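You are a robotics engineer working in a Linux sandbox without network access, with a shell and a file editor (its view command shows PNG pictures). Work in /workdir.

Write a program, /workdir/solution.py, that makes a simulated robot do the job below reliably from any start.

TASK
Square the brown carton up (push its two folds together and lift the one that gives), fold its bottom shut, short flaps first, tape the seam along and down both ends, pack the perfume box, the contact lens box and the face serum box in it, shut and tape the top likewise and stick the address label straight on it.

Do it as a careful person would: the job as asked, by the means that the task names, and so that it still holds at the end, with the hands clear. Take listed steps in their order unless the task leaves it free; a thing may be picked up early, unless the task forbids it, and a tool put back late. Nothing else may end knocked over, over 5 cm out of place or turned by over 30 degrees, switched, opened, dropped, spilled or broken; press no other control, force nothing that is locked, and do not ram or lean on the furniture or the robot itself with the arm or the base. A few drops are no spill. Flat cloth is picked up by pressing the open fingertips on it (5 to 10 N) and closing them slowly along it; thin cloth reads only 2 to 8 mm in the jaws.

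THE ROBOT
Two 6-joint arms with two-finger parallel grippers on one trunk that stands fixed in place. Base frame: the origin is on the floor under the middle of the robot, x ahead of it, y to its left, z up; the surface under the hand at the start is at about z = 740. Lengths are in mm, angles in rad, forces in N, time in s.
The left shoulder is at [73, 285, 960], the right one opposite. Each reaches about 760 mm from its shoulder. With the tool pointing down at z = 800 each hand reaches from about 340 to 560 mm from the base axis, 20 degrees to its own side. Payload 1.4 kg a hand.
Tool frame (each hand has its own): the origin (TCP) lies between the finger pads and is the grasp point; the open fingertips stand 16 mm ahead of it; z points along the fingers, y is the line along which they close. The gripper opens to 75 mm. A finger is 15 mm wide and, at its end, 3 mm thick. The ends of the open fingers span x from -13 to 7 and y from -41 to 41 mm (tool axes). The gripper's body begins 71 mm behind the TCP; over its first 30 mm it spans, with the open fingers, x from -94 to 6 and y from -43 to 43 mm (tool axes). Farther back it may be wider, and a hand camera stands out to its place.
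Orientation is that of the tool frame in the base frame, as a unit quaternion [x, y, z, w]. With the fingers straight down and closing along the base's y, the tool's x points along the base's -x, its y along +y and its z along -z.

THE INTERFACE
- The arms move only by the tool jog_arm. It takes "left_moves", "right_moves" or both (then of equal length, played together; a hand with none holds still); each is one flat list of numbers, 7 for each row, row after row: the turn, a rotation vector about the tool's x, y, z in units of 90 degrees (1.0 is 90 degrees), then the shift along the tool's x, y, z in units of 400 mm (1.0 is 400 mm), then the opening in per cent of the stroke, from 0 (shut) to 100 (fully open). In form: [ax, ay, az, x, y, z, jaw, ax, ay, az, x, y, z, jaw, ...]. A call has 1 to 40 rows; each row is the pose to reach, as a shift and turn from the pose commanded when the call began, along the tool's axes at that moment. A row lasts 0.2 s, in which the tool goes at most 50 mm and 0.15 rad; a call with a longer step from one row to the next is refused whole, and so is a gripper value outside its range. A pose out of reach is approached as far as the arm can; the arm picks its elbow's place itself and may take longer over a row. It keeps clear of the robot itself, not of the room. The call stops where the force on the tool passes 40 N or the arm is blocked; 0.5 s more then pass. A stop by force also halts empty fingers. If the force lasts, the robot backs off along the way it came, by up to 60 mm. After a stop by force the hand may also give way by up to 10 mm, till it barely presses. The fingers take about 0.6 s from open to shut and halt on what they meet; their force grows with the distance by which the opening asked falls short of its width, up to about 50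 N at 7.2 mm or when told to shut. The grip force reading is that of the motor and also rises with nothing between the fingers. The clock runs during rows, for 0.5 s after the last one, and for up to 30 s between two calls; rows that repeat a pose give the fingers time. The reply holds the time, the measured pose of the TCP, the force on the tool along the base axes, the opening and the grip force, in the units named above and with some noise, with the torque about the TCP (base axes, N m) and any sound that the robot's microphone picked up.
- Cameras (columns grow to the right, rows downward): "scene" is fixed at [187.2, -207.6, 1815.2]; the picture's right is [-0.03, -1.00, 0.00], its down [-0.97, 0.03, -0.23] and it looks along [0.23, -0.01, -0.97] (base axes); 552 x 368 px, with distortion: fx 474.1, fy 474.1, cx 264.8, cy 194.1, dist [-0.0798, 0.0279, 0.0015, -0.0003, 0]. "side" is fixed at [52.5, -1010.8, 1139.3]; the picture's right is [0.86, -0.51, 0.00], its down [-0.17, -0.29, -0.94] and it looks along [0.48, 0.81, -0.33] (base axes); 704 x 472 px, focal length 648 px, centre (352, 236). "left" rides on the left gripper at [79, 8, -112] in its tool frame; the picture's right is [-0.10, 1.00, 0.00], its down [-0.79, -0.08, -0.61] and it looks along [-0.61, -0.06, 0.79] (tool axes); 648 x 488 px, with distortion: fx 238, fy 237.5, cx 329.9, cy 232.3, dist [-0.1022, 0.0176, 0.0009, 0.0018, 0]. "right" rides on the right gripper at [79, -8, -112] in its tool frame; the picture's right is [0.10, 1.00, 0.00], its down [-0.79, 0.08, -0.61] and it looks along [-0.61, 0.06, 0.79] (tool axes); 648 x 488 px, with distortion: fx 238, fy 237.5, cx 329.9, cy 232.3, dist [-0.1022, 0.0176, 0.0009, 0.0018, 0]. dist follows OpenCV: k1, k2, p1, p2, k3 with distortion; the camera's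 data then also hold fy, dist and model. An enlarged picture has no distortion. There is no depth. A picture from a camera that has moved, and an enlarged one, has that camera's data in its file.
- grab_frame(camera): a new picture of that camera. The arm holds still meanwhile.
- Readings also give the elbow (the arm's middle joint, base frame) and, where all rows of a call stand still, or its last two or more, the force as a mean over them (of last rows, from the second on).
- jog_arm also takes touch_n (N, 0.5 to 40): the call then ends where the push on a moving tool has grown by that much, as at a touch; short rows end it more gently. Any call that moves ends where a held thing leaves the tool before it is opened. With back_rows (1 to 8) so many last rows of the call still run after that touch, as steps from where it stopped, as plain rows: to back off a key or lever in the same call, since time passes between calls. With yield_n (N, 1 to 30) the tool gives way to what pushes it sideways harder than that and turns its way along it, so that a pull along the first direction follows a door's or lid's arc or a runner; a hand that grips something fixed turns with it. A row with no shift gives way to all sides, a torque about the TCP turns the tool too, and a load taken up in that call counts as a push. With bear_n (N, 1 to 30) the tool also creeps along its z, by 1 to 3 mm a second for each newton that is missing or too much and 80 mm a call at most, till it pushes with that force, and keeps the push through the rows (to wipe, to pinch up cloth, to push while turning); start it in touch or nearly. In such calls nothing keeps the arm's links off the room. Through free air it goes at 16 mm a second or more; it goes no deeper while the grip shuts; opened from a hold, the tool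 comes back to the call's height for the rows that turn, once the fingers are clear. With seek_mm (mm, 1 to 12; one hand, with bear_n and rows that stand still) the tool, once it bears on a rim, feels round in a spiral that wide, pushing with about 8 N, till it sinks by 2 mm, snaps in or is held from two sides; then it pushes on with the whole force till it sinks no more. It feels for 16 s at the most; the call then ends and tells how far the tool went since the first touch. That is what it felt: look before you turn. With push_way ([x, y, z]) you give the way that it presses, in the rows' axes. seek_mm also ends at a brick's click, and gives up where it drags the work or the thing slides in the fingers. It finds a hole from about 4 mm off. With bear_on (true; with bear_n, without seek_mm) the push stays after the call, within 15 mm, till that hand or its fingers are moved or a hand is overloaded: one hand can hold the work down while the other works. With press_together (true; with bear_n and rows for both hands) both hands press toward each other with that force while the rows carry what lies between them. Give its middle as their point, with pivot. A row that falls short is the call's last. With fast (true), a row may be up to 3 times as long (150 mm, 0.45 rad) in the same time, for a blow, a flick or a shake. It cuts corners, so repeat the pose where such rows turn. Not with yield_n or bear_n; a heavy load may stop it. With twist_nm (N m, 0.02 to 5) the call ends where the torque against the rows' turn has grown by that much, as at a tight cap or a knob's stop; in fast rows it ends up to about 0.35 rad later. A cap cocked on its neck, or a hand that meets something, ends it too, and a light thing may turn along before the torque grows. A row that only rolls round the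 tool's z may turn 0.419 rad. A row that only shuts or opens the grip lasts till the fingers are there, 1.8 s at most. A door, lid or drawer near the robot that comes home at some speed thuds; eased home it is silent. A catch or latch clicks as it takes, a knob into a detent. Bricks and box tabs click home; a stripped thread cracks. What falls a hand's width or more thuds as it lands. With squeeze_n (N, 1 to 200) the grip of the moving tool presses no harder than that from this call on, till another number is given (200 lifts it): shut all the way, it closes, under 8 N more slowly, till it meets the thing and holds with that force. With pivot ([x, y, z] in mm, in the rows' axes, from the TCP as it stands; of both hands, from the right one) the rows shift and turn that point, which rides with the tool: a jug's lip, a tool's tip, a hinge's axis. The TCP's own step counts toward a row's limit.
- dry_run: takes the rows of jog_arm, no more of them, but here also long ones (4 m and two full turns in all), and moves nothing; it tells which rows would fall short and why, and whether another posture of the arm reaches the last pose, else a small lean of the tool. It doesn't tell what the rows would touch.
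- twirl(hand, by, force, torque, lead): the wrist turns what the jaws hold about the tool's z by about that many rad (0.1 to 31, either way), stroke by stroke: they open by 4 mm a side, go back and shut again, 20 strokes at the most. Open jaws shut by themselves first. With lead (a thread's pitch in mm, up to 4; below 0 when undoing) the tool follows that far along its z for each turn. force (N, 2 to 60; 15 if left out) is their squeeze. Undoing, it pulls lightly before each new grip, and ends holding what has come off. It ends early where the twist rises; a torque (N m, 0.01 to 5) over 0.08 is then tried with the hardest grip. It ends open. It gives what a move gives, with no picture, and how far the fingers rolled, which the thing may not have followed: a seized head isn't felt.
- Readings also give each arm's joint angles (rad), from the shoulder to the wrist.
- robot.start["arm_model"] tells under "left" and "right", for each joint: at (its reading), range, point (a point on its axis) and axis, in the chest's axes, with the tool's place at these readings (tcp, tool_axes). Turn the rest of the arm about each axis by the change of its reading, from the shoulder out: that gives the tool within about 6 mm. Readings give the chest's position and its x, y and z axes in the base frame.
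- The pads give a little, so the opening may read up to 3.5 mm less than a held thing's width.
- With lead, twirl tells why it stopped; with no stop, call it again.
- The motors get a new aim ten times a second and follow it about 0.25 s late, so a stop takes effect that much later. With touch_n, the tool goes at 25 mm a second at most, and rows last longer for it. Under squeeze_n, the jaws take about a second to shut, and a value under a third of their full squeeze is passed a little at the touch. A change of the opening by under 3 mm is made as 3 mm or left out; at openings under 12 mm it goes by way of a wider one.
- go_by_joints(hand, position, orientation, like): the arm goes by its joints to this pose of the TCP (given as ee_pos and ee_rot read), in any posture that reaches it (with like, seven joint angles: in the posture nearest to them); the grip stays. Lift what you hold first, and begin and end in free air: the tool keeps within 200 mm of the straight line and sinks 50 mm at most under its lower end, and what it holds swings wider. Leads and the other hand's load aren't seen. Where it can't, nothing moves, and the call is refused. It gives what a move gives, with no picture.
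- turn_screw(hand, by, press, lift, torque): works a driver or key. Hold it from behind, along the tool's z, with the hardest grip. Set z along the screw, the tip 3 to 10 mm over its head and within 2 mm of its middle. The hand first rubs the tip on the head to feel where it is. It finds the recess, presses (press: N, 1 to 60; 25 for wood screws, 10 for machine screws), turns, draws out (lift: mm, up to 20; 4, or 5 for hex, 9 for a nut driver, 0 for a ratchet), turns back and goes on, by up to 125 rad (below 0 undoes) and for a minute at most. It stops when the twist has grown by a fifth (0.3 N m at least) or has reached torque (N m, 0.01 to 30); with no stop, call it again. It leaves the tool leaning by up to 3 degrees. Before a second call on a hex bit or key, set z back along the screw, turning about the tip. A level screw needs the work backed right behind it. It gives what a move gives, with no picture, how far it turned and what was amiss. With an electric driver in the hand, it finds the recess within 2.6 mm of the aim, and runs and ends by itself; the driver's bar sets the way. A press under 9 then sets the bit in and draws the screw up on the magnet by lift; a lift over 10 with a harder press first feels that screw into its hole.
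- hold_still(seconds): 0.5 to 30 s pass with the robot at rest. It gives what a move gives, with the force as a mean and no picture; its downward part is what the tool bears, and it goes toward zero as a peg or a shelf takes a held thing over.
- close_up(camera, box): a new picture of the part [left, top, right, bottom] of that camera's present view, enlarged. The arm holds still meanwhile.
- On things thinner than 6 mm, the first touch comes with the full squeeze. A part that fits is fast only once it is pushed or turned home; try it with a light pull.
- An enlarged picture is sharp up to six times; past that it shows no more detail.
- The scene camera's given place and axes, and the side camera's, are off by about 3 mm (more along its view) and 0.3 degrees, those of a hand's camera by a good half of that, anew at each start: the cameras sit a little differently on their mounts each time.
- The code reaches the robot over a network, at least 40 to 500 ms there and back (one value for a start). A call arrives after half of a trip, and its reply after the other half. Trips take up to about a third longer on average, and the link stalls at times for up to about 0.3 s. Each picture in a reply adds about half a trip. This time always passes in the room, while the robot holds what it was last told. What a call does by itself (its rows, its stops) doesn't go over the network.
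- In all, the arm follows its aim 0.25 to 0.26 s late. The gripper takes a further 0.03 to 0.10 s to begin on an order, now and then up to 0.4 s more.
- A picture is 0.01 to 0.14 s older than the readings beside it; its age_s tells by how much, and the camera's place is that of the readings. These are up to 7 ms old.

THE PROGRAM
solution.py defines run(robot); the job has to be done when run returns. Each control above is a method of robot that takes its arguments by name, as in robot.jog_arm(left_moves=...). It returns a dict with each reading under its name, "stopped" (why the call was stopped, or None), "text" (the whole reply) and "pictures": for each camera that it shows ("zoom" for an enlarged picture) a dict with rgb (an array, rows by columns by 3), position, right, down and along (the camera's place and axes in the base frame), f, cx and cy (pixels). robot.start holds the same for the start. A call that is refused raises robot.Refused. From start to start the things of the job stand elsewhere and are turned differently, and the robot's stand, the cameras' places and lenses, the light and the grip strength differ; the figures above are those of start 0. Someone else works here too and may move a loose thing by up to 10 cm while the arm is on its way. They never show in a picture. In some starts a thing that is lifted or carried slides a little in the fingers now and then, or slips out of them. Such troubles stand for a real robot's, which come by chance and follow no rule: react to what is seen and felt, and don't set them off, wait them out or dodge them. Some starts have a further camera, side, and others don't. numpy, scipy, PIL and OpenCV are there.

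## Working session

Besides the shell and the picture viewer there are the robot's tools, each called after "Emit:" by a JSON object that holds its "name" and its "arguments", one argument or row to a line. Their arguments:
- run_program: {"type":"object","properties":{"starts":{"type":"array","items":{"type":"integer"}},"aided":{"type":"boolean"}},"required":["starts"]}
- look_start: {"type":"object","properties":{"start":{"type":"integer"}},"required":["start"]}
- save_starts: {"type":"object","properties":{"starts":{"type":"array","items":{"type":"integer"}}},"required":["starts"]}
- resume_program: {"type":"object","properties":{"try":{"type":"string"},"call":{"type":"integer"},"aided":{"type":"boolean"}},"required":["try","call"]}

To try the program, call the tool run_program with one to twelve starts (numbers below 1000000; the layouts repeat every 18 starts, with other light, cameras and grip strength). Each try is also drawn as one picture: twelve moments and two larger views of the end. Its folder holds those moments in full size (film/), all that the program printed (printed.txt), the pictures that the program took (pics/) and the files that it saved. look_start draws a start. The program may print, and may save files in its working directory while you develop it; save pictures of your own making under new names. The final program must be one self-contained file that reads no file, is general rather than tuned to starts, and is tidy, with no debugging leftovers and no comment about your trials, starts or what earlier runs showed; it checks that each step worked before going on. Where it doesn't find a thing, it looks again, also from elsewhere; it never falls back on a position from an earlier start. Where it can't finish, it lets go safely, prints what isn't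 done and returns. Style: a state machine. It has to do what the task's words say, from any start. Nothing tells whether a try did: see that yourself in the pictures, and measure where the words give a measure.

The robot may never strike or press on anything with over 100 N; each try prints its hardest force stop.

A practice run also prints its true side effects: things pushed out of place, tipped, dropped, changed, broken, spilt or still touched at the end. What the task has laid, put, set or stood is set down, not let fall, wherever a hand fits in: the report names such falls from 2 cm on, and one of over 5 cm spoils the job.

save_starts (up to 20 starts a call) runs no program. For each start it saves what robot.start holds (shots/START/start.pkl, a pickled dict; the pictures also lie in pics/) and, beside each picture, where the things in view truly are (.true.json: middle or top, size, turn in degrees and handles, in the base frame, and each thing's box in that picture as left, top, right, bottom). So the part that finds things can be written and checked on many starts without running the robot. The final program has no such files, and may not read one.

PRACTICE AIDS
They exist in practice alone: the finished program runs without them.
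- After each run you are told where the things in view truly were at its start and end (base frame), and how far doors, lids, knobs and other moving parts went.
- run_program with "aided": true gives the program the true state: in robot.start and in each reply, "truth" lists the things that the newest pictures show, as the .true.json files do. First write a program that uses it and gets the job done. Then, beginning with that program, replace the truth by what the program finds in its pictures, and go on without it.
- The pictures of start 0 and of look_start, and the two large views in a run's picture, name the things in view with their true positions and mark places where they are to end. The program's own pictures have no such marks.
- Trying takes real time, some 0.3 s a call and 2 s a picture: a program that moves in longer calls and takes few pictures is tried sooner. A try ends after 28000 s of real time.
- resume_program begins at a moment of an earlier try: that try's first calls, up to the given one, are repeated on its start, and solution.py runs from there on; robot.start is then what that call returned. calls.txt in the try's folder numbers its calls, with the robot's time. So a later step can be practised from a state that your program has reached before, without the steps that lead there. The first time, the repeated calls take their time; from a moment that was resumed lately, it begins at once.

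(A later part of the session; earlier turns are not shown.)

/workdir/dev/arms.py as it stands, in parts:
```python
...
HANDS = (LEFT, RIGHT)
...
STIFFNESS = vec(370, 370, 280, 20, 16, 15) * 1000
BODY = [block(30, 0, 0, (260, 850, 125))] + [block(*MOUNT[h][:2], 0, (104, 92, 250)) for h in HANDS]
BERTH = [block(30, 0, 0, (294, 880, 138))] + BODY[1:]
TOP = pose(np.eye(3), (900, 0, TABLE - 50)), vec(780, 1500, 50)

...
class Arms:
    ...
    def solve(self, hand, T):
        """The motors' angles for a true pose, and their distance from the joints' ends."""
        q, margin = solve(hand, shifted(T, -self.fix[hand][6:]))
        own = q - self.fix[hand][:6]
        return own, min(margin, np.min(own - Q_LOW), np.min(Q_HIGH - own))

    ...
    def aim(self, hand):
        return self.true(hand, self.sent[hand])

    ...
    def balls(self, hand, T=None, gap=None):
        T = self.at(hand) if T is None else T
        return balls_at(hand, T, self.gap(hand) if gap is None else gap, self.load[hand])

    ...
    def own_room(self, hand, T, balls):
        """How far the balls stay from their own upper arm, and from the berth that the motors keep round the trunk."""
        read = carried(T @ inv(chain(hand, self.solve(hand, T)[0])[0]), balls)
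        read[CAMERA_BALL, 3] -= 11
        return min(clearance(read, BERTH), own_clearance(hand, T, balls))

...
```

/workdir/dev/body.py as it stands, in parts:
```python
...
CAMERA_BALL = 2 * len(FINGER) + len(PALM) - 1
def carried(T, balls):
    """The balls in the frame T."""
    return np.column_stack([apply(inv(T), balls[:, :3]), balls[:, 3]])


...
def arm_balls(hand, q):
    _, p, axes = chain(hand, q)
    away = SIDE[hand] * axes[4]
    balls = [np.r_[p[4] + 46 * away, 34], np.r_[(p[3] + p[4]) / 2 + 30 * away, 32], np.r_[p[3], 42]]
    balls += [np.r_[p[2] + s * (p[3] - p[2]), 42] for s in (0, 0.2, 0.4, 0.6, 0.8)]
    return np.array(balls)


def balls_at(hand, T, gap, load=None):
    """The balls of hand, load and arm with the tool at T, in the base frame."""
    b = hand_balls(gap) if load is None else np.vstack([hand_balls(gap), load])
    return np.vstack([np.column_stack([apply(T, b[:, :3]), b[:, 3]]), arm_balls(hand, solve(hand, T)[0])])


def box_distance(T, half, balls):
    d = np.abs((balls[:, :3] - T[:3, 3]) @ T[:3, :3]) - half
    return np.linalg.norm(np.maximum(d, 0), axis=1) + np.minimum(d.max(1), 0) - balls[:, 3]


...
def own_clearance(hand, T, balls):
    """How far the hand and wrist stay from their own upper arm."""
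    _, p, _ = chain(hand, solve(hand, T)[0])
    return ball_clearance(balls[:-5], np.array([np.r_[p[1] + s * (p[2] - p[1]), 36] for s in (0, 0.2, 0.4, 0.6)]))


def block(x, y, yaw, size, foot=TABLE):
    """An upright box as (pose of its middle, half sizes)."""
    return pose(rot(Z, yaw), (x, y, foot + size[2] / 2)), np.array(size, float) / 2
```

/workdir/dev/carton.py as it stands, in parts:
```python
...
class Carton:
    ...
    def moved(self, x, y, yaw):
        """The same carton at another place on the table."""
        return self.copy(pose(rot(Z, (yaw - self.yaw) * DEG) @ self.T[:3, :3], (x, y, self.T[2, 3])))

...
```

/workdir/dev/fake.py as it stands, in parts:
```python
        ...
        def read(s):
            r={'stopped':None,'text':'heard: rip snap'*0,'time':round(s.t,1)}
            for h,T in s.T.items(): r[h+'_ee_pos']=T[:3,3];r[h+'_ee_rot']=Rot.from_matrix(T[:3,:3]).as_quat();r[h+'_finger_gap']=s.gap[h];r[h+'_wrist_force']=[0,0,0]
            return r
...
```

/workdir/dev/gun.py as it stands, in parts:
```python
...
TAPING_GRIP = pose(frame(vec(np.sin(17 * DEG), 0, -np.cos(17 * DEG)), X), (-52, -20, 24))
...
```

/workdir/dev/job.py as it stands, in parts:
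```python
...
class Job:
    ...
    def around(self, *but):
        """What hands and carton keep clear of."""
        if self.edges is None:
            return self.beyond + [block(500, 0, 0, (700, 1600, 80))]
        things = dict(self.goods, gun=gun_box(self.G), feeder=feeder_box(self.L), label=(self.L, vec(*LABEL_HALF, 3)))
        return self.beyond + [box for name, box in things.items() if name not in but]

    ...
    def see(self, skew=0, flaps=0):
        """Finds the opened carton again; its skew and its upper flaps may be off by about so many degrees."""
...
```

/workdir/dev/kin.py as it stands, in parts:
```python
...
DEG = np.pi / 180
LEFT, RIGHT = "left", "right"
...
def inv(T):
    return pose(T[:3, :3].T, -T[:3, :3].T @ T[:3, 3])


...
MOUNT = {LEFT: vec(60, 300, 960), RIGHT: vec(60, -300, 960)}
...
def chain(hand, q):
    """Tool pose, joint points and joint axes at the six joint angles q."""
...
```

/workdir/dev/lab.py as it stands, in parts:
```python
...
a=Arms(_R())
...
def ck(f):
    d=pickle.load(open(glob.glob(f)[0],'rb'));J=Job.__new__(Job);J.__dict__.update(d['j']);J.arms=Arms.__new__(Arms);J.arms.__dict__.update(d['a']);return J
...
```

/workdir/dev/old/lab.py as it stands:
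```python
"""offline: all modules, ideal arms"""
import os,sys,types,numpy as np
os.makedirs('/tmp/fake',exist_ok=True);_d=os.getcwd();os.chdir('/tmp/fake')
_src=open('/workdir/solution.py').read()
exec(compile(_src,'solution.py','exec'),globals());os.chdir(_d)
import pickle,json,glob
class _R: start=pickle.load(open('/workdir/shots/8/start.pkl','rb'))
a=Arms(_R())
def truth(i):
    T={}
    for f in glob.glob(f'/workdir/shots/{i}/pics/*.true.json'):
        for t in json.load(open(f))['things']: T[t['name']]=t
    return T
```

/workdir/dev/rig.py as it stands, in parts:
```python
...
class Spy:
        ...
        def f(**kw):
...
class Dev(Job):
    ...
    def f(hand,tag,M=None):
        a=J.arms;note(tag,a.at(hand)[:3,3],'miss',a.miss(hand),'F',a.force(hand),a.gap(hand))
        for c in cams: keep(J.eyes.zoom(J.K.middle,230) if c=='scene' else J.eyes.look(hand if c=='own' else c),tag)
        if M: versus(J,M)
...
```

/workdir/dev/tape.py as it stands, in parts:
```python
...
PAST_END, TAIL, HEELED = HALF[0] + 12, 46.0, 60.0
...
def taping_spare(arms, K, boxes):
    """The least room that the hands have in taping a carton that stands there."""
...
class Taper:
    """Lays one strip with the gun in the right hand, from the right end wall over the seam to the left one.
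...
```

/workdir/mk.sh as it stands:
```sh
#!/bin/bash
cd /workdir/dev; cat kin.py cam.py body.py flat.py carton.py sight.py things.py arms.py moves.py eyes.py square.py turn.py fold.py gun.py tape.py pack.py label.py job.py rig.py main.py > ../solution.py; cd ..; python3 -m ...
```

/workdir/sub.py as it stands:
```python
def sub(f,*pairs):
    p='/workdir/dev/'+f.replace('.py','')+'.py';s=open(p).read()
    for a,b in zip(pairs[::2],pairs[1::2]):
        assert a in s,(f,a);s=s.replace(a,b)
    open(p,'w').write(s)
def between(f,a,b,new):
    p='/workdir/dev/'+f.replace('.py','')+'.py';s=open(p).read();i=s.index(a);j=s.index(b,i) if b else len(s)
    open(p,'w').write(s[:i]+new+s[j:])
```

```bash
cd /workdir; f(){ grep -v "  . fold \|^  .rip\|  . roller\|  . long\|  . short\|  . carry\|TROUBLE\|  . pinch" runs/083_start$1/log.txt | cut -c1-170 | awk "/$2/{f=1} f" | head -$3; }; echo == 42; f 42 '^pack' 62; echo == 45; f 45 '^turn_over' 40; echo == 40; f 40 'fold_longs n=355' 50
```

```text
== 42
pack n=445 t=897 cpu=51
  . good contact lens box [-7.7  5.3] [48. 22. 13.] 0.82
  . gripped 43.3
  . in [ 1.9 -4.3  1.7] 43.4
  . inside ['face serum box', 'contact lens box']
pack n=475 t=948 cpu=51
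  . good perfume box [-7.   4.7] [44. 23. 18.] 0.87
  . gripped 46.1
!! pack the carton has been moved ['put_in', 'travel', 'guard'] 487
  . seen 377 -89 U yaw -26 skew 90 [ 2  3 -1 -1] 0.95
    true 
  . inside ['face serum box', 'contact lens box']
pack n=505 t=1009 cpu=56
  . good perfume box [-6.7  4.7] [44. 23. 18.] 0.87
  . gripped 46.2
  . in [  1.6 -10.3  24.8] 46.2
  . inside ['face serum box', 'contact lens box', 'perfume box']
pack n=526 t=1045 cpu=56
  . seen 379 -89 U yaw -27 skew 90 [ 2  1 -1  1] 0.94
    true 
fold_shorts n=528 t=1050 cpu=59
  . splayed [-13.6  10.2  -2. ] [12.2 -6.   5.2]
   TEXT[544] stopped in row 4 (right hand): the force on the tool passed its limit at 56 N (the readings are from after the stop); the commanded pose is now the measured 
   TEXT[546] stopped in row 4 (right hand): the force on the tool passed its limit at 49 N (the readings are from after the stop); the commanded pose is now the measured 
  . seen 403 -82 U yaw -23 skew 90 [ 1 87 -6 -2] 0.96
    true 
fold_shorts n=552 t=1119 cpu=61
  . seen 403 -81 U yaw -23 skew 90 [ 1 87 -6 87] 0.96
    true 
fold_shorts n=571 t=1175 cpu=63
  . place 380 -200 U yaw -8 skew 90 [ 1 87 -6 87] 3.5
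  . seen 376 -202 U yaw -7 skew 90 [ 1 87 -6 87] 0.77
    true bt=-5 rb=90 rt=6 rw=89
   TEXT[598] stopped in row 2 (left hand): the force on the tool passed its limit at 42 N (the readings are from after the stop); the commanded pose is now the measured o
   TEXT[599] stopped in row 7 (left hand): the force on the tool passed its limit at 41 N (the readings are from after the stop); the commanded pose is now the measured o
   TEXT[600] stopped in row 7 (left hand): the force on the tool passed its limit at 42 N (the readings are from after the stop); the commanded pose is now the measured o
   TEXT[603] stopped in row 4 (left hand): the force on the tool passed its limit at 45 N (the readings are from after the stop); the commanded pose is now the measured o
   TEXT[607] stopped in row 8 (left hand): the held thing left the tool; the commanded pose is now the measured one
!! fold_longs the left hand was stopped on its way: stopped in row 8 (left hand): the held thing left the tool; the commanded pose is now the measured one ['see', 'see', 
  . seen 553 -97 U yaw -8 skew 90 [ 1 87 -3 87] 0.81
  . seen 555 -90 U yaw -7 skew 90 [ 0 87 -3 87] 0.78
    true 
fold_longs n=614 t=1268 cpu=69
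  . place 380 -200 U yaw -8 skew 90 [ 0 87 -3 87] 3.5
  . seen 381 -202 U yaw -6 skew 90 [ 2 87 -4 87] 0.79
    true bt=-2 rt=6 rw=89
   TEXT[641] stopped in row 2 (left hand): the force on the tool passed its limit at 40 N (the readings are from after the stop); the commanded pose is now the measured o
   TEXT[642] stopped in row 7 (left hand): the force on the tool passed its limit at 41 N (the readings are from after the stop); the commanded pose is now the measured o
   TEXT[643] stopped in row 7 (left hand): the force on the tool passed its limit at 43 N (the readings are from after the stop); the commanded pose is now the measured o
   TEXT[646] stopped in row 4 (left hand): the force on the tool passed its limit at 45 N (the readings are from after the stop); the commanded pose is now the measured o
   TEXT[650] stopped in row 8 (left hand): the held thing left the tool; the commanded pose is now the measured one
!! fold_longs the left hand was stopped on its way: stopped in row 8 (left hand): the held thing left the tool; the commanded pose is now the measured one ['see', 'see', 
  . seen 583 -106 U yaw 3 skew 90 [ 2 87 -1 87] 0.72
  . seen 585 -105 U yaw 3 skew 90 [ 1 87 -3 87] 0.74
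    true 
fold_longs n=657 t=1366 cpu=75
  . place 380 -200 U yaw -8 skew 90 [ 1 87 -3 87] 3.5
!! fold_longs no room to carry the carton ['bring', 'carry', 'need'] 657
  . seen 585 -105 U yaw 3 skew 90 [ 1 87 -3 87] 0.73
    true 
fold_longs n=661 t=1374 cpu=78
  . place 380 -200 U yaw -8 skew 90 [ 1 87 -3 87] 3.5
== 45
turn_over n=428 t=754 cpu=45
  . place 420 -210 L yaw -12 skew 90 [90 90 90 90] 6
  . seen 435 -211 L yaw -11 skew 90 [90 90 90 90] 0.93
    true rt=1 rw=90
turn_over n=444 t=795 cpu=50
  . place 310 -110 U yaw -30 skew 90 [0 0 0 0] -6.6
  . place 435 -211 U yaw -11 skew 90 [0 0 0 0] 6.9
  . by flap right [50 25 20  1] 8.9
  . carried [1.7 0.5 1.6]
  . down [1.3 0.6 8.6] [ 3.9 -0.1 14.1]
  . seen 435 -211 U yaw -11 skew 90 [ 1  1  0 -1] 0.96
    true rt=1 rw=90
turn_over n=455 t=828 cpu=58
  . place 350 -55 U yaw -22 skew 90 [ 1  1  0 -1] 2.2
  . by flap left [ 0 45 40  1] 10
  . carried [-0.   1.8 -1.3]
  . down [-0.3  1.2  0.4] [ 3.3 -3.4  2.3]
  . seen 433 -208 U yaw -15 skew 90 [ 2  2 -1 -2] 0.97
    true rt=1 rw=90
  . by flap left [ 0 35 55  1] 10
  . carried [-1.4  1.8 -1.3]
  . down [-1.4 -0.6  0.8] [ 7.  -6.1  3.8]
  . seen 431 -206 U yaw -17 skew 90 [ 1  1 -2 -2] 0.96
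    true rt=1 rw=90
  . by flap left [ 0 35 40  1] 10
  . carried [-1.6  1.6 -2. ]
  . down [-1.5  0.2 -0.1] [ 4.1 -5.1  2.1]
  . seen 427 -203 U yaw -18 skew 90 [ 1  1 -2 -2] 0.96
    true rt=1 rw=90
  . by flap left [ 0 35 40  1] 10
  . carried [-0.9  2.6 -1.1]
  . down [-1.3  2.7 -0.1] [ 0.9 -1.1  1. ]
  . seen 424 -197 U yaw -19 skew 90 [ 2  2 -3 -2] 0.97
    true rt=1 rw=90
!! pack the carton didn't get to its place ['bring'] 499
  . seen 424 -197 U yaw -18 skew 90 [ 2  2 -2 -2] 0.96
    true rt=1 rw=90
pack n=513 t=943 cpu=71
  . place 350 -55 U yaw -22 skew 90 [ 2  2 -2 -2] 2.2
  . by flap left [ 0 35 40  1] 10
== 40
fold_longs n=355 t=619 cpu=40
  . place 365 -140 S yaw 38 skew 89 [44 87 45 87] 6
  . seen 365 -136 S yaw 40 skew 89 [43 87 44 87] 0.9
    true 
  . gun [ 422.4 -471.4] 0.74
  . grip [ 0.   0.1  0.  -0.2  1.2 -0.5]
  . flat [-0.6 -1.8 -2.7] [  1.2   6.4 -10.1]
  . pin [ 1.6 -0.7  5.1] [ 1.3  1.5 -2.3] [  0.   -0.4 -14.5]
   TEXT[440] right hand out of reach, approached as far as the arm can: row 8 (row 8: the arm would meet the robot's body; short by 6.0 mm and 0.017 rad)
   TEXT[442] right hand out of reach, approached as far as the arm can: row 1 (row 1: the arm would meet the robot's body; short by 4.0 mm and 0.035 rad)
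   TEXT[444] right hand out of reach, approached as far as the arm can: row 1 (row 1: the arm would meet the robot's body; short by 4.0 mm and 0.035 rad)
  .snap, rip
  .snap
check_tape n=473 t=796 cpu=45
  . seen 363 -131 S yaw 42 skew 90 [90 90 90 90] 0.88
    true 
  . tape 1.0 0.31 0.87
tape n=483 t=821 cpu=46
  . place 365 -140 S yaw 38 skew 90 [55 90 55 90] 6
  . seen 362 -136 S yaw 39 skew 89 [55 90 78 90] 0.82
    true 
  . gun [ 407.1 -482. ] 0.06
!! tape the tape gun isn't where it was ['take_gun', 'grasp_gun'] 502
  . seen 362 -136 S yaw 39 skew 87 [54 90 94 90] 0.81
    true 
tape n=514 t=869 cpu=53
  . gun [ 405.8 -510.4] 0.74
  . grip [ 0.   0.4  0.  -1.1  1.2 -0.1]
  . flat [-1.1  0.5 -0.6] [ 0.4  1.4 -8.1]
  .snap, rip
  . pin [1.3 0.7 3.8] [-0.2  2.5 -2.1] [  0.9   0.2 -14. ]
   TEXT[582] right hand out of reach, approached as far as the arm can: row 7 (row 7: the arm would meet the robot's body; short by 3.0 mm and 0.017 rad)
   TEXT[584] right hand out of reach, approached as far as the arm can: row 1 (row 1: the arm would meet the robot's body; short by 3.0 mm and 0.035 rad)
   TEXT[586] right hand out of reach, approached as far as the arm can: row 1 (row 1: the arm would meet the robot's body; short by 4.0 mm and 0.035 rad)
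   TEXT[588] right hand out of reach, approached as far as the arm can: row 1 (row 1: the arm would meet the robot's body; short by 4.0 mm and 0.035 rad)
!! tape the roller didn't get round the corner ['lay', 'reach'] 589
   TEXT[592] right hand out of reach, approached as far as the arm can: row 39 (row 39: joint 4 at its end (1 is at the shoulder); short by 5.0 mm and 0.122 rad)
  .snap
END 988.6 taping the bottom, packing the face serum box, packing the contact lens box, packing the perfume box, taping the top, the label, putting the tape gun back
```

```bash
cd /workdir; ls runs/083_start42/pics | grep png | awk -F_ '$1>=415 && $1<=552' | tr '\n' ' '; grep -B3 -A8 "^pack n=4[0-3]" runs/083_start42/log.txt | grep "seen\|good\|  . in " ; grep "calibrated" runs/083_start42/log.txt; cat dev/sight.py
```

```text
416_right.png 421_right.png 428_zoom.png 431_left.png 434_right.png 438_zoom.png 441_zoom.png 451_zoom.png 455_zoom.png 463_zoom.png 464_scene.png 465_zoom.png 468_left.png 474_zoom.png 493_left.png 495_scene.png 496_zoom.png 499_left.png 505_zoom.png 523_left.png 526_scene.png 527_zoom.png 530_left.png 536_zoom.png 546_zoom.png 549_left.png 552_scene.png   . calibrated left 7 [0.7 1.3 2.3 0.8 1.3 1.1 0.7] 0.07
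  . calibrated right 7 [0.9 1.6 1.  0.6 1.7 1.  1.5] 0.12

# ---------------------------------------------------------------- finding the opened carton's shape in a picture

CORNERS = np.array(list(product((-1, 1), repeat=3)), float)
RIM, RIM_WAY = edge_points([(-1, -1, 0), (1, -1, 0), (1, 1, 0), (-1, 1, 0), (-1, -1, 0)], 2 / 14.5)


def covered(view, balls):
    """The pixels that balls cover."""
    mask = np.zeros(view.size[::-1], np.uint8)
    depths = (balls[:, :3] - view.T[:3, 3]) @ view.T[:3, 2]
    for px, radius, depth in zip(view.project(balls[:, :3]), balls[:, 3], depths):
        cv2.circle(mask, tuple(int(v) for v in px), int((radius + 8) * view.f[0] / max(depth, 50)), 1, -1)
    return mask > 0


class Sight:
    """Tells how well a carton's shape explains an enlarged picture."""

    def __init__(self, view, hidden):
        self.view = view
        self.px_mm = view.f[0] / (view.T[2, 3] - TABLE - 100)
        off = np.linalg.norm(view.chroma - np.float32(BROWN_BOARD), axis=2) / np.linalg.norm(BROWN_BOARD)
        self.brown = np.where(hidden | (view.grey < 0.1), 0, np.clip((0.62 - off) * 6, -1, 1)).astype(np.float32)
        for colour in (PINK, BLUE, GREEN):
            self.brown[cv2.dilate(view.mask(colour).astype(np.uint8), np.ones((5, 5))) > 0] = 0
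        lit = np.percentile(view.grey[self.brown > 0], 75) if self.brown.max() > 0 else 1.0
        self.deep = np.where(hidden, 0, np.maximum(np.clip((0.6 - view.grey / lit) * 10, -1, 1), -self.brown)).astype(np.float32)
        logs = np.log(view.level + 0.08)
        dx, dy = (cv2.Sobel(logs, -1, *order) / 8 for order in ((1, 0), (0, 1)))
        self.slopes = cv2.GaussianBlur(np.dstack([(a * b).mean(2) for a, b in ((dx, dx), (dx, dy), (dy, dy))]), (0, 0), self.px_mm)
        self.open = (~hidden).astype(np.float32)

    def fill(self, shapes):
        """The pixels that the hulls of some sets of points cover."""
        mask = np.zeros(self.brown.shape, np.uint8)
        for px in self.view.project(shapes):
            cv2.fillConvexPoly(mask, cv2.convexHull((px * 16).astype(np.int32)), 1, shift=4)
        return mask

    def outline(self, K, T, half):
        """The pixels that the carton covers, and those where its inside shows down to the lower creases."""
        corners = np.einsum("pij,pcj->pci", T[:, :3, :3], CORNERS * half[:, None]) + T[:, None, :3, 3]
        upper, lower = (corners[4:8], corners[8:]) if K.upper == BOTTOM else (corners[8:], corners[4:8])
        front, walls = self.fill(np.vstack([corners[:4], upper])), corners[:4].reshape(-1, 3)
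        whole = front | self.fill(lower) | self.fill(walls[None])
        return whole, self.fill(walls[walls[:, 2] < K.middle[2]][None]) & (1 - front) * (not K.lying)

    def rims(self, T, half):
        """For points round each panel: how clear an edge the picture has there, and whether they are in view."""
        points = np.einsum("pij,pcj->pci", T[:, :3, :3], RIM * half[:, None]) + T[:, None, :3, 3]
        px = self.view.project(points)
        tangent = self.view.project(points + np.einsum("pij,cj->pci", T[:, :3, :3], RIM_WAY)) - px
        length = np.linalg.norm(tangent, axis=2) + 1e-6
        u, v = tangent[..., 1] / length, -tangent[..., 0] / length
        xx, xy, yy = np.moveaxis(self.view.at(self.slopes, px), 2, 0)
        across = np.sqrt(np.maximum(xx * u * u + 2 * xy * u * v + yy * v * v, 0)) * self.px_mm
        eye = np.einsum("pji,pj->pi", T[:, :3, :3], self.view.T[:3, 3] - T[:, :3, 3])
        local = np.einsum("qji,pcqj->pcqi", T[:, :3, :3], points[:, :, None] - T[:, :3, 3])
        share = local[..., 2] / (local[..., 2] - eye[:, 2] + 1e-9)
        hit = local[..., :2] + share[..., None] * (eye[:, :2] - local[..., :2])
        behind = (share > 1e-3) & (share < 1) & (np.abs(hit) < half[:, :2] + 1).all(3)
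        weight = ~behind.any(2) * self.view.at(self.open, px) * length / self.px_mm * (np.abs(RIM_WAY) @ half.T).T / 7
        return across / (across + 0.05), weight

    def score(self, K):
        T, half = (np.array(a) for a in zip(*K.panels()))
        whole, inside = self.outline(K, T, half)
        area = (cv2.sumElems(self.brown * whole)[0] + 0.3 * cv2.sumElems(self.deep * inside)[0]) / self.px_mm ** 2
        clear, weight = self.rims(T[4:], half[4:])
        return area + 8 * ((clear - 0.4) * weight).sum()

    def agreement(self, K):
        """The share of the brown near the carton that its outline covers, less the share of that outline that isn't brown."""
        mask, _ = self.outline(K, *(np.array(a) for a in zip(*K.panels())))
        size = int(24 * self.px_mm) | 1
        ring = cv2.dilate(mask, np.ones((size, size), np.uint8)) > mask
        rim = mask > cv2.erode(mask, np.ones((size, size), np.uint8))
        return (self.brown[rim].sum() - self.brown[ring].sum()) / (np.abs(self.brown[rim | ring]).sum() + 1)


def varied(K, x):
    """The carton shifted by x[0:2], turned by x[2], skewed by x[3], and with its upper flaps bent by x[4:8] (mm, degrees)."""
    N = K.copy(slid(K.T, vec(x[0], x[1], x[2] * DEG + 1e-9)))
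    N.skew = K.skew + x[3] * DEG
    N.flaps[K.upper] += np.asarray(x[4:]) * DEG
    return N.set_down() if K.lying else N


def fit_carton(sight, K, spread):
    """The shape that explains the picture best, within about spread (as in varied) of K."""
    spread = np.array(spread, float)
    free = np.flatnonzero(spread)

    def value(x):
        return sight.score(varied(K, x)) - 60 * ((x[free] / spread[free]) ** 2).sum()

    def climb(x, steps, sizes):
        top = value(x)
        for size, count in sizes:
            for _ in range(8):
                before = top
                for step in steps:
                    wide = 1 if step[:3].any() else count
                    for trial in [x + n * size * step for n in range(-wide, wide + 1) if n]:
                        trial_value = value(trial)
                        if trial_value > top:
                            top, x = trial_value, trial
                if top - before < 5:
                    break
        return top, x

    single = list(np.eye(8)[free] * vec(1, 1, 0.6, 1, 1, 1, 1, 1))
    upright = (spread[4:] > 0) & (K.flaps[K.upper] < 60 * DEG)
    rims_kept = [np.r_[way[:2], 0, 0, upright * [K.T[:3, :3] @ K.wall(i)[2] @ way / (FLAP * DEG) for i in range(4)]]
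                 for way in (X, Y)]
    _, rough = climb(np.zeros(8), single[:3], ((16, 1), (6, 1), (3, 1)))
    starts = [rough + np.r_[8 * way[:2], np.zeros(6)] for way in (0 * X, K.far, -K.far, K.left, -K.left)]
    _, x = max((climb(x, (single + rims_kept)[::-1], ((3, 8), (2, 1))) for x in starts), key=lambda found: found[0])
    top, x = climb(x, single + rims_kept, ((2, 4), (1, 1), (0.5, 1)))
    return varied(K, x), top


def rough_cartons(sight, K):
    """For the carton as it stood, and toppled either way: the place and yaw on the table that explain the picture best."""
    count, _, sizes, middles = cv2.connectedComponentsWithStats((sight.brown > 0.5).astype(np.uint8))
    if count < 2:
        return [K]
    found = []
    for turn in (0, 1, -1):
        M = K.set_down(turned(K.T, K.left, turn * np.pi / 2 + 1e-9, K.middle))
        x, y, _ = sight.view.on_level(middles[1 + np.argmax(sizes[1:, cv2.CC_STAT_AREA])], M.middle[2] + 20)[0]
        found.append(max((M.moved(x, y, yaw) for yaw in range(-84, 85, 12)), key=sight.score))
    return found


def displaced(sight, K):
    """Whether the picture is clearly better explained by the carton standing somewhat elsewhere."""
    steps = [(far * np.cos(a), far * np.sin(a), 0) for far in (24, 60) for a in np.arange(8) * np.pi / 4] + [(0, 0, 14), (0, 0, -14)]
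    return max(sight.score(varied(K, np.r_[step, np.zeros(5)])) for step in steps) > sight.score(K) + 800
```

```bash
cd /workdir; python3 - <<'E'
import cv2,numpy as np,glob
L=[f for f in sorted(glob.glob('runs/083_start42/pics/*_left.png')) if int(f.split('/')[-1][:3])>480];print([f[-12:] for f in L])
Zs=[f for f in sorted(glob.glob('runs/083_start42/v*see.png'))];print([f[-12:] for f in Zs])
fs=[L[0],L[2],L[4],L[6]]+Zs[-9:-5]
ims=[cv2.resize(cv2.imread(f)[100:430,110:550] if 'left' in f else cv2.imread(f),(440,330),interpolation=cv2.INTER_AREA) for f in fs]
cv2.imwrite('/tmp/a.png',np.vstack([np.hstack(ims[i:i+4]) for i in range(0,len(ims),4)]))
E
grep -h "  . in " runs/083_start*/log.txt runs/079_start*/log.txt | tr '\n' ' '; grep -A6 "^turn_over n=40\|^turn_over n=41\|^turn_over n=39" runs/083_start42/log.txt | grep seen
```

```text
['493_left.png', '499_left.png', '523_left.png', '530_left.png', '549_left.png', '560_left.png', '576_left.png']
['v003_see.png', 'v004_see.png', 'v007_see.png', 'v008_see.png', 'v009_see.png', 'v010_see.png', 'v011_see.png', 'v012_see.png', 'v013_see.png', 'v016_see.png', 'v017_see.png', 'v018_see.png', 'v019_see.png', 'v020_see.png', 'v021_see.png', 'v022_see.png', 'v023_see.png', 'v024_see.png', 'v025_see.png', 'v026_see.png', 'v027_see.png']
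  . in [-0.1 -3.1  1.3] 33.6   . in [-1.4 -2.6  3.3] 43.5   . in [-0.8 -3.7  4.2] 46.0   . in [ 1.7 -3.3  2.4] 33.6   . in [ 1.9 -4.3  1.7] 43.4   . in [  1.6 -10.3  24.8] 46.2   . in [ 1.  -2.6  3.3] 33.6   . in [ 1.5 -3.8  1.8] 43.5   . in [-0.2 -6.8 14.9] 46.1   . in [-0.6 -3.2  1.8] 33.6   . in [ 0.1 -3.1  4.3] 43.5   . in [ 2.7 -4.6  3.8] 46.1   . in [-0.6 -3.2  3. ] 33.6   . in [ 1.  -2.7  2.9] 43.4   . in [ 1.2 -1.2  5.3] 46.2   . in [ 0.5 -3.9  2.1] 33.5   . in [ 2.4 -5.6  2.9] 43.5   . in [ 1.4 -4.2  2.9] 45.9   . in [ 0.  -5.8  3.6] 33.8   . in [-0.5 -3.7  2.7] 43.4   . in [ 0.1 -6.8  3.5] 46.1   . seen 369 -81 U yaw -29 skew 90 [ 3  3 -1 -1] 0.94
```

View /tmp/a.png

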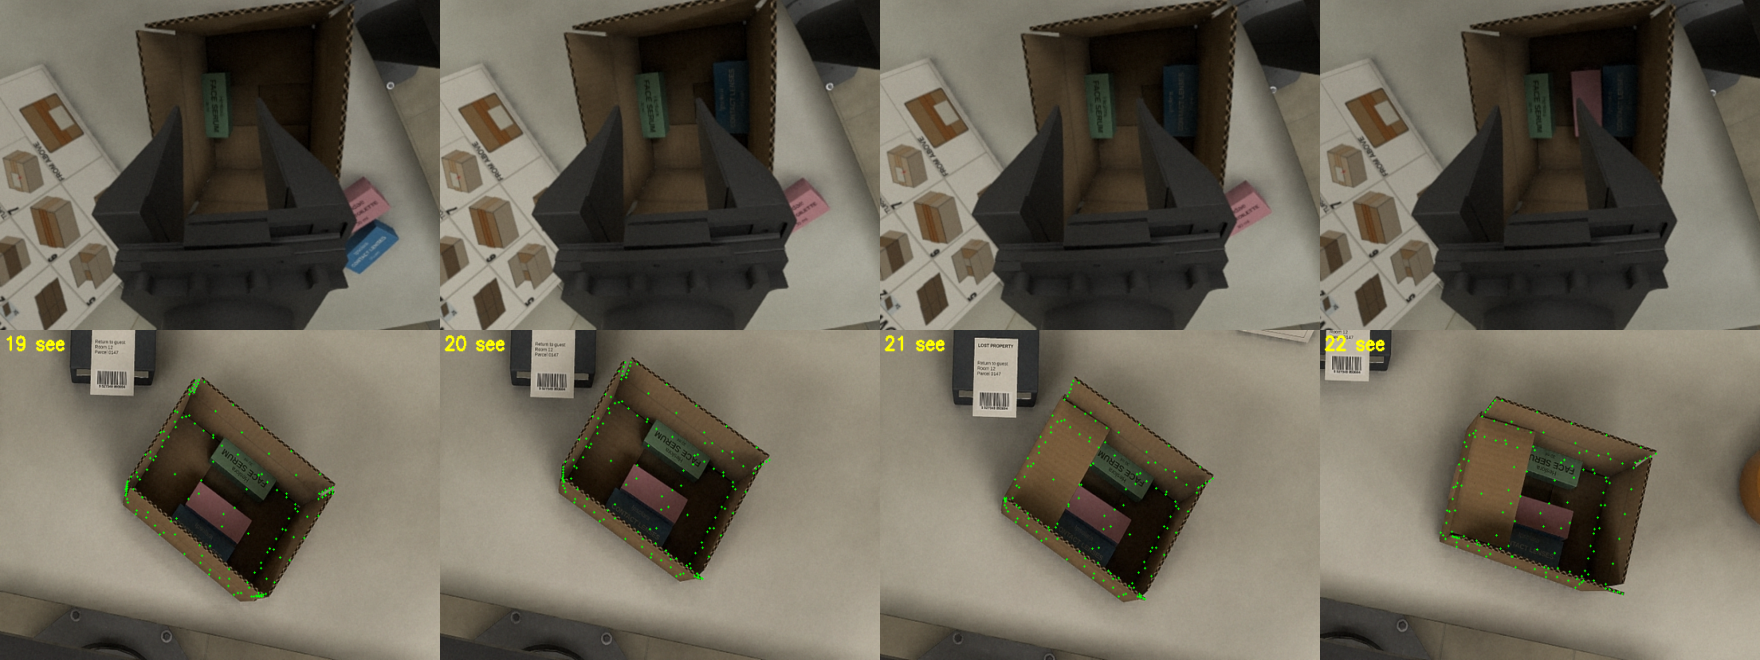

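```bash
cd /workdir; grep -A8 "^fold_shorts n=528" runs/083_start42/log.txt | cut -c1-110; sed -n 536,550p runs/083_start42/calls.txt | tr '\n' ';'; grep -h "short 150" runs/083_start*/log.txt | tr '\n' ' ' | sed 's/  \. short 150.0//g'; cat dev/tape.py
```

```text
fold_shorts n=528 t=1050 cpu=59
  . pinch left 2.8 [-0.9 -0.5  1.7]
  . splayed [-13.6  10.2  -2. ] [12.2 -6.   5.2]
  . short 45 [-20.  -14.1  -8.9] [ 6.4 14.4 -9.2]
  . short 90 [-41.4 -17.   -1.1] [  9.9  19.5 -26.6]
   TEXT[544] stopped in row 4 (right hand): the force on the tool passed its limit at 56 N (the readings are f
  . short 150.0 [0. 0. 0.] [0. 0. 0.]
   TEXT[546] stopped in row 4 (right hand): the force on the tool passed its limit at 49 N (the readings are f
  . seen 403 -82 U yaw -23 skew 90 [ 1 87 -6 -2] 0.96
536 1072.9 s jog_arm;537 1075.0 s jog_arm;538 1077.2 s jog_arm;539 1080.0 s jog_arm;540 1081.1 s jog_arm;541 1085.2 s jog_arm;542 1087.8 s jog_arm;543 1089.9 s jog_arm;544 1091.4 s jog_arm;545 1102.3 s hold_still;546 1103.8 s jog_arm;547 1105.5 s jog_arm;548 1106.8 s jog_arm;549 1108.6 s jog_arm;550 1112.5 s jog_arm; [-2.8  7.9  2.8] [ 0.6 -2.7 -3.6]  [-1.2 -8.7  5.8] [-1.9  5.   2.9]  [-4.8  7.9  5. ] [ 0.5 -2.4 -7.4]  [-3.2 -7.8  4.7] [ 0.9  2.2 -4.8]  [-2.2  6.9  2.5] [ 0.3 -2.3 -4. ]  [-3.7 -8.2  4.8] [ 0.9  2.  -4.5]  [ 5.5 10.   2.6] [-0.8 -4.2  1. ]  [-6.9 -3.8  3.3] [ 2.2  1.5 -4.4]  [-3.7  6.6  3.4] [ 0.7 -2.1 -5.7]  [-4.4 -6.8  4.2] [ 1.2  2.  -3.8]  [0. 0. 0.] [0. 0. 0.]  [-5.4 -4.2  2.8] [ 1.8  1.8 -2.9]  [-3.1  7.3  3.1] [ 0.5 -2.7 -2.9]  [-3.2 -6.2  4.2] [ 1.   2.3 -3.7]  [ 5.  13.6  5.7] [-1.2 -3.7 -5.9]  [-6.7 -3.2  4.7] [ 1.7  1.9 -4. ]  [-2.9  6.9  2.8] [ 0.5 -2.3 -5.6]  [-2.7 -9.   4.4] [ 1.   2.7 -3.4]  [-2.2  8.   2.9] [ 0.6 -2.5 -4.6]  [-4.1 -6.7  3.8] [ 1.2  2.  -3.7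]  [2.8 8.1 3.5] [-0.7 -2.1 -5. ]  [-6.3 -5.9  3. ] [ 2.   1.9 -3.5]  [-5.6  7.3  3. ] [ 1.2 -2.4 -4.6]  [-1.4 -8.8  3.7] [ 0.7  2.8 -2.4]  [ 3.6 10.1  3.3] [-0.5 -3.8 -1.6]  [-6.1 -3.8  2.9] [ 1.9  1.7 -3. ] 
# ---------------------------------------------------------------- taping

PAST_END, TAIL, HEELED = HALF[0] + 12, 46.0, 60.0


def gun_at(K, s, u, beta):
    """The gun with its roller s to the left of the carton's middle and u over its top, tilted by beta from hanging."""
    nose = -Z * np.cos(beta * DEG) - K.left * np.sin(beta * DEG)
    return placed(frame(-K.far, nose), K.middle + s * K.left + (HALF[1] + u) * Z, ROLLER)


def straddle_posture(arms, K, boxes):
    """The open left hand astride the seam; at(height)."""

    def at(lean, up):
        return placed(leaning(K.left, lean, K.left), K.middle + 60 * K.left + (WALL_HALF[0] + BOARD / 2 + up) * Z, (5, 0, 16))

    return choose(arms, LEFT, at, (35, 45, 25), lambda at: [(at(up), boxes, []) for up in (70, 0)], 75, 12)


def pin_posture(arms, K, grip, boxes):
    """The left fingertips on the far flap, out of the gun's way; at(height)."""
    sweep = np.vstack([arms.balls(RIGHT, gun_at(K, *stop) @ grip, 22) for stop in
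                       ((0, 12, 0), (50, 12, 10), (100, 5, 30), (125, 10, 46), (120, -55, 50), (125, -55, 15))])

    def at(option, up):
        s, lean, way, spin = option
        away = K.left * np.cos(way * DEG) + K.far * np.sin(way * DEG)
        return placed(leaning(away, lean, away) @ rot(Z, spin * DEG), K.middle + s * K.left + 56 * K.far + (HALF[1] + up) * Z, (3, 0, 16))

    options = choices((20, 0, 40), (45, 38), (45, 60, 75), (-45, -70, -90))
    return choose(arms, LEFT, at, options, lambda at: [(at(up), boxes, []) for up in (30, -12)], 0, 20, sweep)


def taping_spare(arms, K, boxes):
    """The least room that the hands have in taping a carton that stands there."""
    held, arms.load[RIGHT] = arms.load[RIGHT], carried(TAPING_GRIP, GUN_BALLS)
    stops = ((-160, -45, -30), (-PAST_END, -TAIL, -30), (-PAST_END, 25, -15), (-60, 12, -6), (0, 12, 0), (45, 12, 10), (95, 12, 30),
             (PAST_END + 10, 15, 50), (PAST_END - 25, -TAIL, HEELED), (PAST_END, -TAIL, 26), (HALF[0] + 45, 60, 15))
    steps = [(gun_at(K, *stop) @ TAPING_GRIP, boxes, []) for stop in stops]
    wrist = max(arms.solve(RIGHT, T)[0][4] for T, _, _ in steps) / DEG
    spare = [score(arms, RIGHT, steps, 22, None, 20, -np.inf) - 8, 2 * (163 - wrist)]
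    if min(spare) > -10:
        spare += [straddle_posture(arms, K, boxes).spare - 6, pin_posture(arms, K, TAPING_GRIP, boxes).spare - 10]
    arms.load[RIGHT] = held
    return min(spare)


class Taper:
    """Lays one strip with the gun in the right hand, from the right end wall over the seam to the left one.

    A stop of the roller is (s, u, beta, along, up): its place as in gun_at, and its push in newtons.
    """

    def __init__(self, arms, eyes, K, grip, boxes):
        self.arms, self.eyes, self.K, self.grip, self.boxes = arms, eyes, K, grip, boxes
        self.axes = np.column_stack([K.far, K.left, Z])
        self.aside = 0.0

    def aim(self, s, u, beta, along=0, up=0):
        pushes = (GUN_WEIGHT[0], GUN_WEIGHT[1] * Z), (ROLLER, along * self.K.left + up * Z)
        T = shifted(gun_at(self.K, s, u, beta), self.aside * self.K.far) @ self.grip
        return self.arms.exerting(RIGHT, T, *[(apply(inv(self.grip), p), force) for p, force in pushes])

    def lead(self, *stop, speed=30):
        """Takes the roller to a stop and tells where it got to: beyond the seam, to the left, above the top."""
        arms = self.arms
        if arms.move(RIGHT, self.aim(*stop), speed=speed):
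            raise Trouble("the tape gun met something")
        where = (apply(arms.at(RIGHT) @ inv(self.grip), ROLLER) - self.K.middle) @ self.axes - HALF[1] * Z
        self.aside -= 0.4 * np.clip(where[0], -6, 6)
        self.grip = check_grip(arms, self.eyes, self.grip)
        G = arms.at(RIGHT) @ inv(self.grip)
        where = (apply(G, ROLLER) - self.K.middle) @ self.axes - HALF[1] * Z
        0 and note("roller", np.round(stop).astype(int), where, (G[:3, 2] @ self.axes)[1:] / DEG, "grip", difference(TAPING_GRIP, self.grip)[1] / DEG, self.grip[[0, 2], 3], self.aside)
        return where

    def reach(self, s, u, beta, way, there):
        """Leads the roller on, against the tape's pull, till it is there."""
        for pull in (0.5, 2, 3.5, 5):
            if there(self.lead(s, u, beta, *np.multiply(way, pull))):
                return
        raise Trouble("the roller didn't get round the corner")

    def flatten(self):
        arms = self.arms
        at = need(straddle_posture(arms, self.K, self.boxes), "hold the flaps down")
        arms.grip(LEFT, STROKE, squeeze_n=200)
        arms.travel(LEFT, at(75), self.boxes + self.K.panels(), keep=10)
        for up, gap in ((40, 75), (28, 72), (18, 62), (9, 50), (3, 40), (0, 36)):
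            arms.jaw[LEFT] = gap / STROKE * 100
            arms.press_through({LEFT: [at(up)]})
        arms.move(LEFT, arms.exerting(LEFT, arms.aim(LEFT), (TIP, -9 * Z)), speed=40)
        note("flat", arms.miss(LEFT, at(0)) @ self.axes, arms.felt(LEFT, TIP) @ self.axes)
        self.K.flaps[self.K.upper][:] = np.pi / 2
        return at

    def stick(self):
        """Presses the tape's end on the right wall and rolls up it; the tape is heard once it holds."""
        for push in (6, 8, 11):
            self.lead(-PAST_END - 22, -TAIL, -30, speed=60)
            self.lead(-PAST_END - 10, -TAIL, -30, speed=60)
            self.arms.heard = ""
            self.lead(-PAST_END, -TAIL, -30, push, 0)
            self.lead(-PAST_END, -26, -26, push, 1)
            self.lead(-PAST_END, -8, -22, push - 1, 1.5)
            if "rip" in self.arms.heard:
                return
        raise Trouble("the tape didn't stick to the end wall")

    def pin(self):
        """Moves the left hand out of the seam's way, and holds the carton down with it."""
        arms = self.arms
        at = need(pin_posture(arms, self.K, self.grip, self.boxes), "hold the carton down")
        arms.grip(LEFT, 0)
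        arms.travel(LEFT, at(30), self.boxes + self.K.panels(), keep=10, guarded=False)
        arms.move(LEFT, at(2), speed=50)
        before = arms.miss(LEFT, at(0))
        arms.move(LEFT, arms.exerting(LEFT, at(0), (TIP, -15 * Z)), speed=40)
        sway = (arms.miss(LEFT, at(0)) - before) @ self.K.far
        note("pin", before @ self.axes, arms.miss(LEFT, at(0)) @ self.axes, arms.felt(LEFT, TIP) @ self.axes)
        if abs(sway) > 6 and self.K.upper == BOTTOM:
            self.K.T = shifted(self.K.T, sway * self.K.far)
        return at

    def cut(self):
        """Tips the gun till its blade bites."""
        self.arms.heard = ""
        for beta in (48, 40, 32, 24):
            blade = gun_at(self.K, 0, 0, beta)[:3, :3] @ (BLADE - ROLLER) @ self.K.left
            self.lead(HALF[0] + max(12, -blade), -TAIL, beta, -4.5, -1.5, speed=40)
            if "snap" in self.arms.heard:
                return

    def lay(self):
        arms = self.arms
        arms.travel(RIGHT, self.aim(-160, -TAIL, -30), self.boxes + self.K.panels(), keep=20)
        astride = self.flatten()
        self.grip = check_grip(arms, self.eyes, self.grip)
        self.stick()
        self.reach(-PAST_END, 20, -15, (0, 1), lambda where: where[2] > 15)
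        self.reach(-100, 18, -12, (1, 0.3), lambda where: where[1] > -106 and where[2] > 11)
        for s in (-95, -72, -48, -24, 0):
            self.lead(s, 12, s / 10, 0.7, -7)
        arms.move(LEFT, shifted(astride(45), 15 * self.K.left), speed=60)
        pin = self.pin()
        for s, beta in ((24, 5), (48, 12), (72, 21), (94, 30)):
            self.lead(s, 12, beta, 0.7, -7)
        self.lead(102, 13, 36, 0.7, 0)
        self.reach(PAST_END + 6, 13, 50, (1, 0), lambda where: where[1] > PAST_END + 2)
        self.reach(PAST_END + 6, -3, HEELED, (0.3, -1), lambda where: where[2] < 0)
        for u in (-10, -28, -TAIL):
            self.lead(PAST_END, u, HEELED, -6, -1.5)
        self.cut()
        self.lead(HALF[0] + 55, -TAIL, 30)
        self.lead(HALF[0] + 55, 60, 20, speed=60)
        arms.travel(RIGHT, self.aim(-100, 60, -10), self.boxes + self.K.panels(), keep=20, guarded=False)
        arms.move(LEFT, pin(30), speed=50)


def seam_taped(view, K):
    """The share of the seam's length along which the picture shows tape."""
    top = pose(frame(Z, K.left), K.middle + HALF[1] * Z)
    mask = view.mask(TAPE)
    return np.mean([shows(view, mask, face(top, s - 8, s + 8, -18, 18, 0))[0] > 0.5 for s in np.linspace(-90, 90, 10)])


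def tail_taped(arms, eyes, K, hand, boxes):
    """The share of tape, as the hand's camera sees it, on the upper part of the end wall on its side."""
    own = SIDE[hand] * K.left
    wall = pose(frame(own, -Z), K.middle + HALF[0] * own + HALF[1] * Z)
    eyes.go_looking(hand, wall[:3, 3] - 20 * Z, -own - 0.8 * Z, (200, 240, 170), boxes)
    view = eyes.look(hand)
    keep(view, "tail")
    return shows(view, view.mask(TAPE), face(wall, 6, 30, -16, 16, 0))[0]
```

```bash
cd /workdir; cat > /tmp/e.py <<'E'
from sub import *
between('body','    balls = [np.r_[p[4] + 46 * away, 34]','\n\ndef balls_at','''    balls = [np.r_[p[4] + 38 * away, 32], np.r_[p[4] + 66 * away, 37], np.r_[(p[3] + p[4]) / 2 + 30 * away, 32], np.r_[p[3], 42]]
    return np.array(balls + [np.r_[p[2] + s * (p[3] - p[2]), 36 if s else 42] for s in (0, 0.2, 0.4, 0.6, 0.8)])
''')
between('arms','BODY = [','TOP = pose','''# The trunk: its slab, the arms' mounts and the mast; and the berth that the motors keep round it.
BODY = [block(30, 0, 0, (260, 850, 125)), *[block(*MOUNT[h][:2], 0, (104, 92, 250)) for h in HANDS], block(-35, 0, 0, (70, 70, 900))]
BERTH = [block(30, 0, 0, (278, 868, 130))] + BODY[1:]
''')
sub('arms','read[CAMERA_BALL, 3] -= 11','read[CAMERA_BALL, 3] -= 9')
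E
PYTHONPATH=. python3 /tmp/e.py; sed -n '/^def arm_balls/,/^def box_d/p' dev/body.py; ./mk.sh; cat > /tmp/x.py <<'E'
exec(open('/workdir/dev/lab.py').read())
J=ck('/workdir/runs/083_start40/tape_514.ck');a=J.arms;K=J.K.moved(365,-136,40);K.skew=np.pi/2
t=Taper(a,None,K,TAPING_GRIP,[])
for stop in ((94,12,30,.7,-7),(102,13,36,.7,0),(PAST_END+6,13,50,2,0),(PAST_END+6,-3,HEELED,.15,-.5),(PAST_END+6,-3,HEELED,1.5,-5),(PAST_END,-28,HEELED,-6,-1.5),(PAST_END,-TAIL,HEELED,-6,-1.5),(PAST_END,-TAIL,40,-4.5,-1.5)):
    T=t.aim(*stop);b=a.balls(RIGHT,T,22);r=carried(T@inv(chain(RIGHT,a.solve(RIGHT,T)[0])[0]),b);M=np.array([box_distance(*x,r) for x in BODY]);i,j=np.unravel_index(M.argmin(),M.shape)
    print(stop,round(M.min()),i,j,r[j].round(),round(own_clearance(RIGHT,T,b)),(a.solve(RIGHT,T)[0]/DEG).round())
print(taping_spare(a,K,J.around('gun')))
E
python3 /tmp/x.py; grep -n -B12 "TEXT\[440" runs/083_start40/log.txt | cut -c1-100; sed -n 430,446p runs/083_start40/calls.txt | tr '\n' ';'
```

```text
def arm_balls(hand, q):
    _, p, axes = chain(hand, q)
    away = SIDE[hand] * axes[4]
    balls = [np.r_[p[4] + 38 * away, 32], np.r_[p[4] + 66 * away, 37], np.r_[(p[3] + p[4]) / 2 + 30 * away, 32], np.r_[p[3], 42]]
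    return np.array(balls + [np.r_[p[2] + s * (p[3] - p[2]), 36 if s else 42] for s in (0, 0.2, 0.4, 0.6, 0.8)])


def balls_at(hand, T, gap, load=None):
    """The balls of hand, load and arm with the tool at T, in the base frame."""
    b = hand_balls(gap) if load is None else np.vstack([hand_balls(gap), load])
    return np.vstack([np.column_stack([apply(T, b[:, :3]), b[:, 3]]), arm_balls(hand, solve(hand, T)[0])])


def box_distance(T, half, balls):
(94, 12, 30, 0.7, -7) 84 3 57 [ 119.  -56. 1257.   37.] 161 [ 77. -25. 124.   9. 131. -15.]
(102, 13, 36, 0.7, 0) 57 3 57 [  94.  -31. 1252.   37.] 164 [ 83. -20. 123.   4. 141. -21.]
(np.float64(126.6), 13, 50, 2, 0) -1 3 57 [  36.   35. 1209.   37.] 170 [ 94.  -5. 120.  -4. 154. -28.]
(np.float64(126.6), -3, 60.0, 0.15, -0.5) -19 3 59 [  23.  -31. 1116.   42.] 164 [ 98.   5. 123. -17. 161. -39.]
(np.float64(126.6), -3, 60.0, 1.5, -5) -19 3 59 [  23.  -31. 1115.   42.] 164 [ 98.   5. 124. -18. 158. -35.]
(np.float64(120.6), -28, 60.0, -6, -1.5) -14 3 59 [  28.  -36. 1088.   42.] 155 [ 97.   7. 128. -21. 164. -42.]
(np.float64(120.6), -46.0, 60.0, -6, -1.5) -14 3 59 [  28.  -36. 1070.   42.] 151 [ 97.   9. 130. -25. 164. -42.]
(np.float64(120.6), -46.0, 40, -4.5, -1.5) 33 3 57 [  70.    2. 1173.   37.] 147 [ 88. -11. 133.  -8. 150. -25.]
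-11.344618090398832
115-  .rip
116-  .rip
117-  .rip
118-  .rip
119-  .rip
120-  .rip
121-  .rip
122-  . pin [ 1.6 -0.7  5.1] [ 1.3  1.5 -2.3] [  0.   -0.4 -14.5]
123-  .rip
124-  .rip
125-  .rip, rip
126-  .rip
127:   TEXT[440] right hand out of reach, approached as far as the arm can: row 8 (row 8: the arm wo
430 735.9 s jog_arm;431 736.0 s grab_frame;432 739.1 s jog_arm;433 739.2 s grab_frame;434 742.0 s jog_arm;435 742.2 s grab_frame;436 744.0 s jog_arm;437 744.2 s grab_frame;438 747.7 s jog_arm;439 747.9 s grab_frame;440 750.3 s jog_arm;441 750.5 s grab_frame;442 751.5 s jog_arm;443 751.7 s grab_frame;444 752.7 s jog_arm;445 752.9 s grab_frame;446 753.9 s jog_arm;
```

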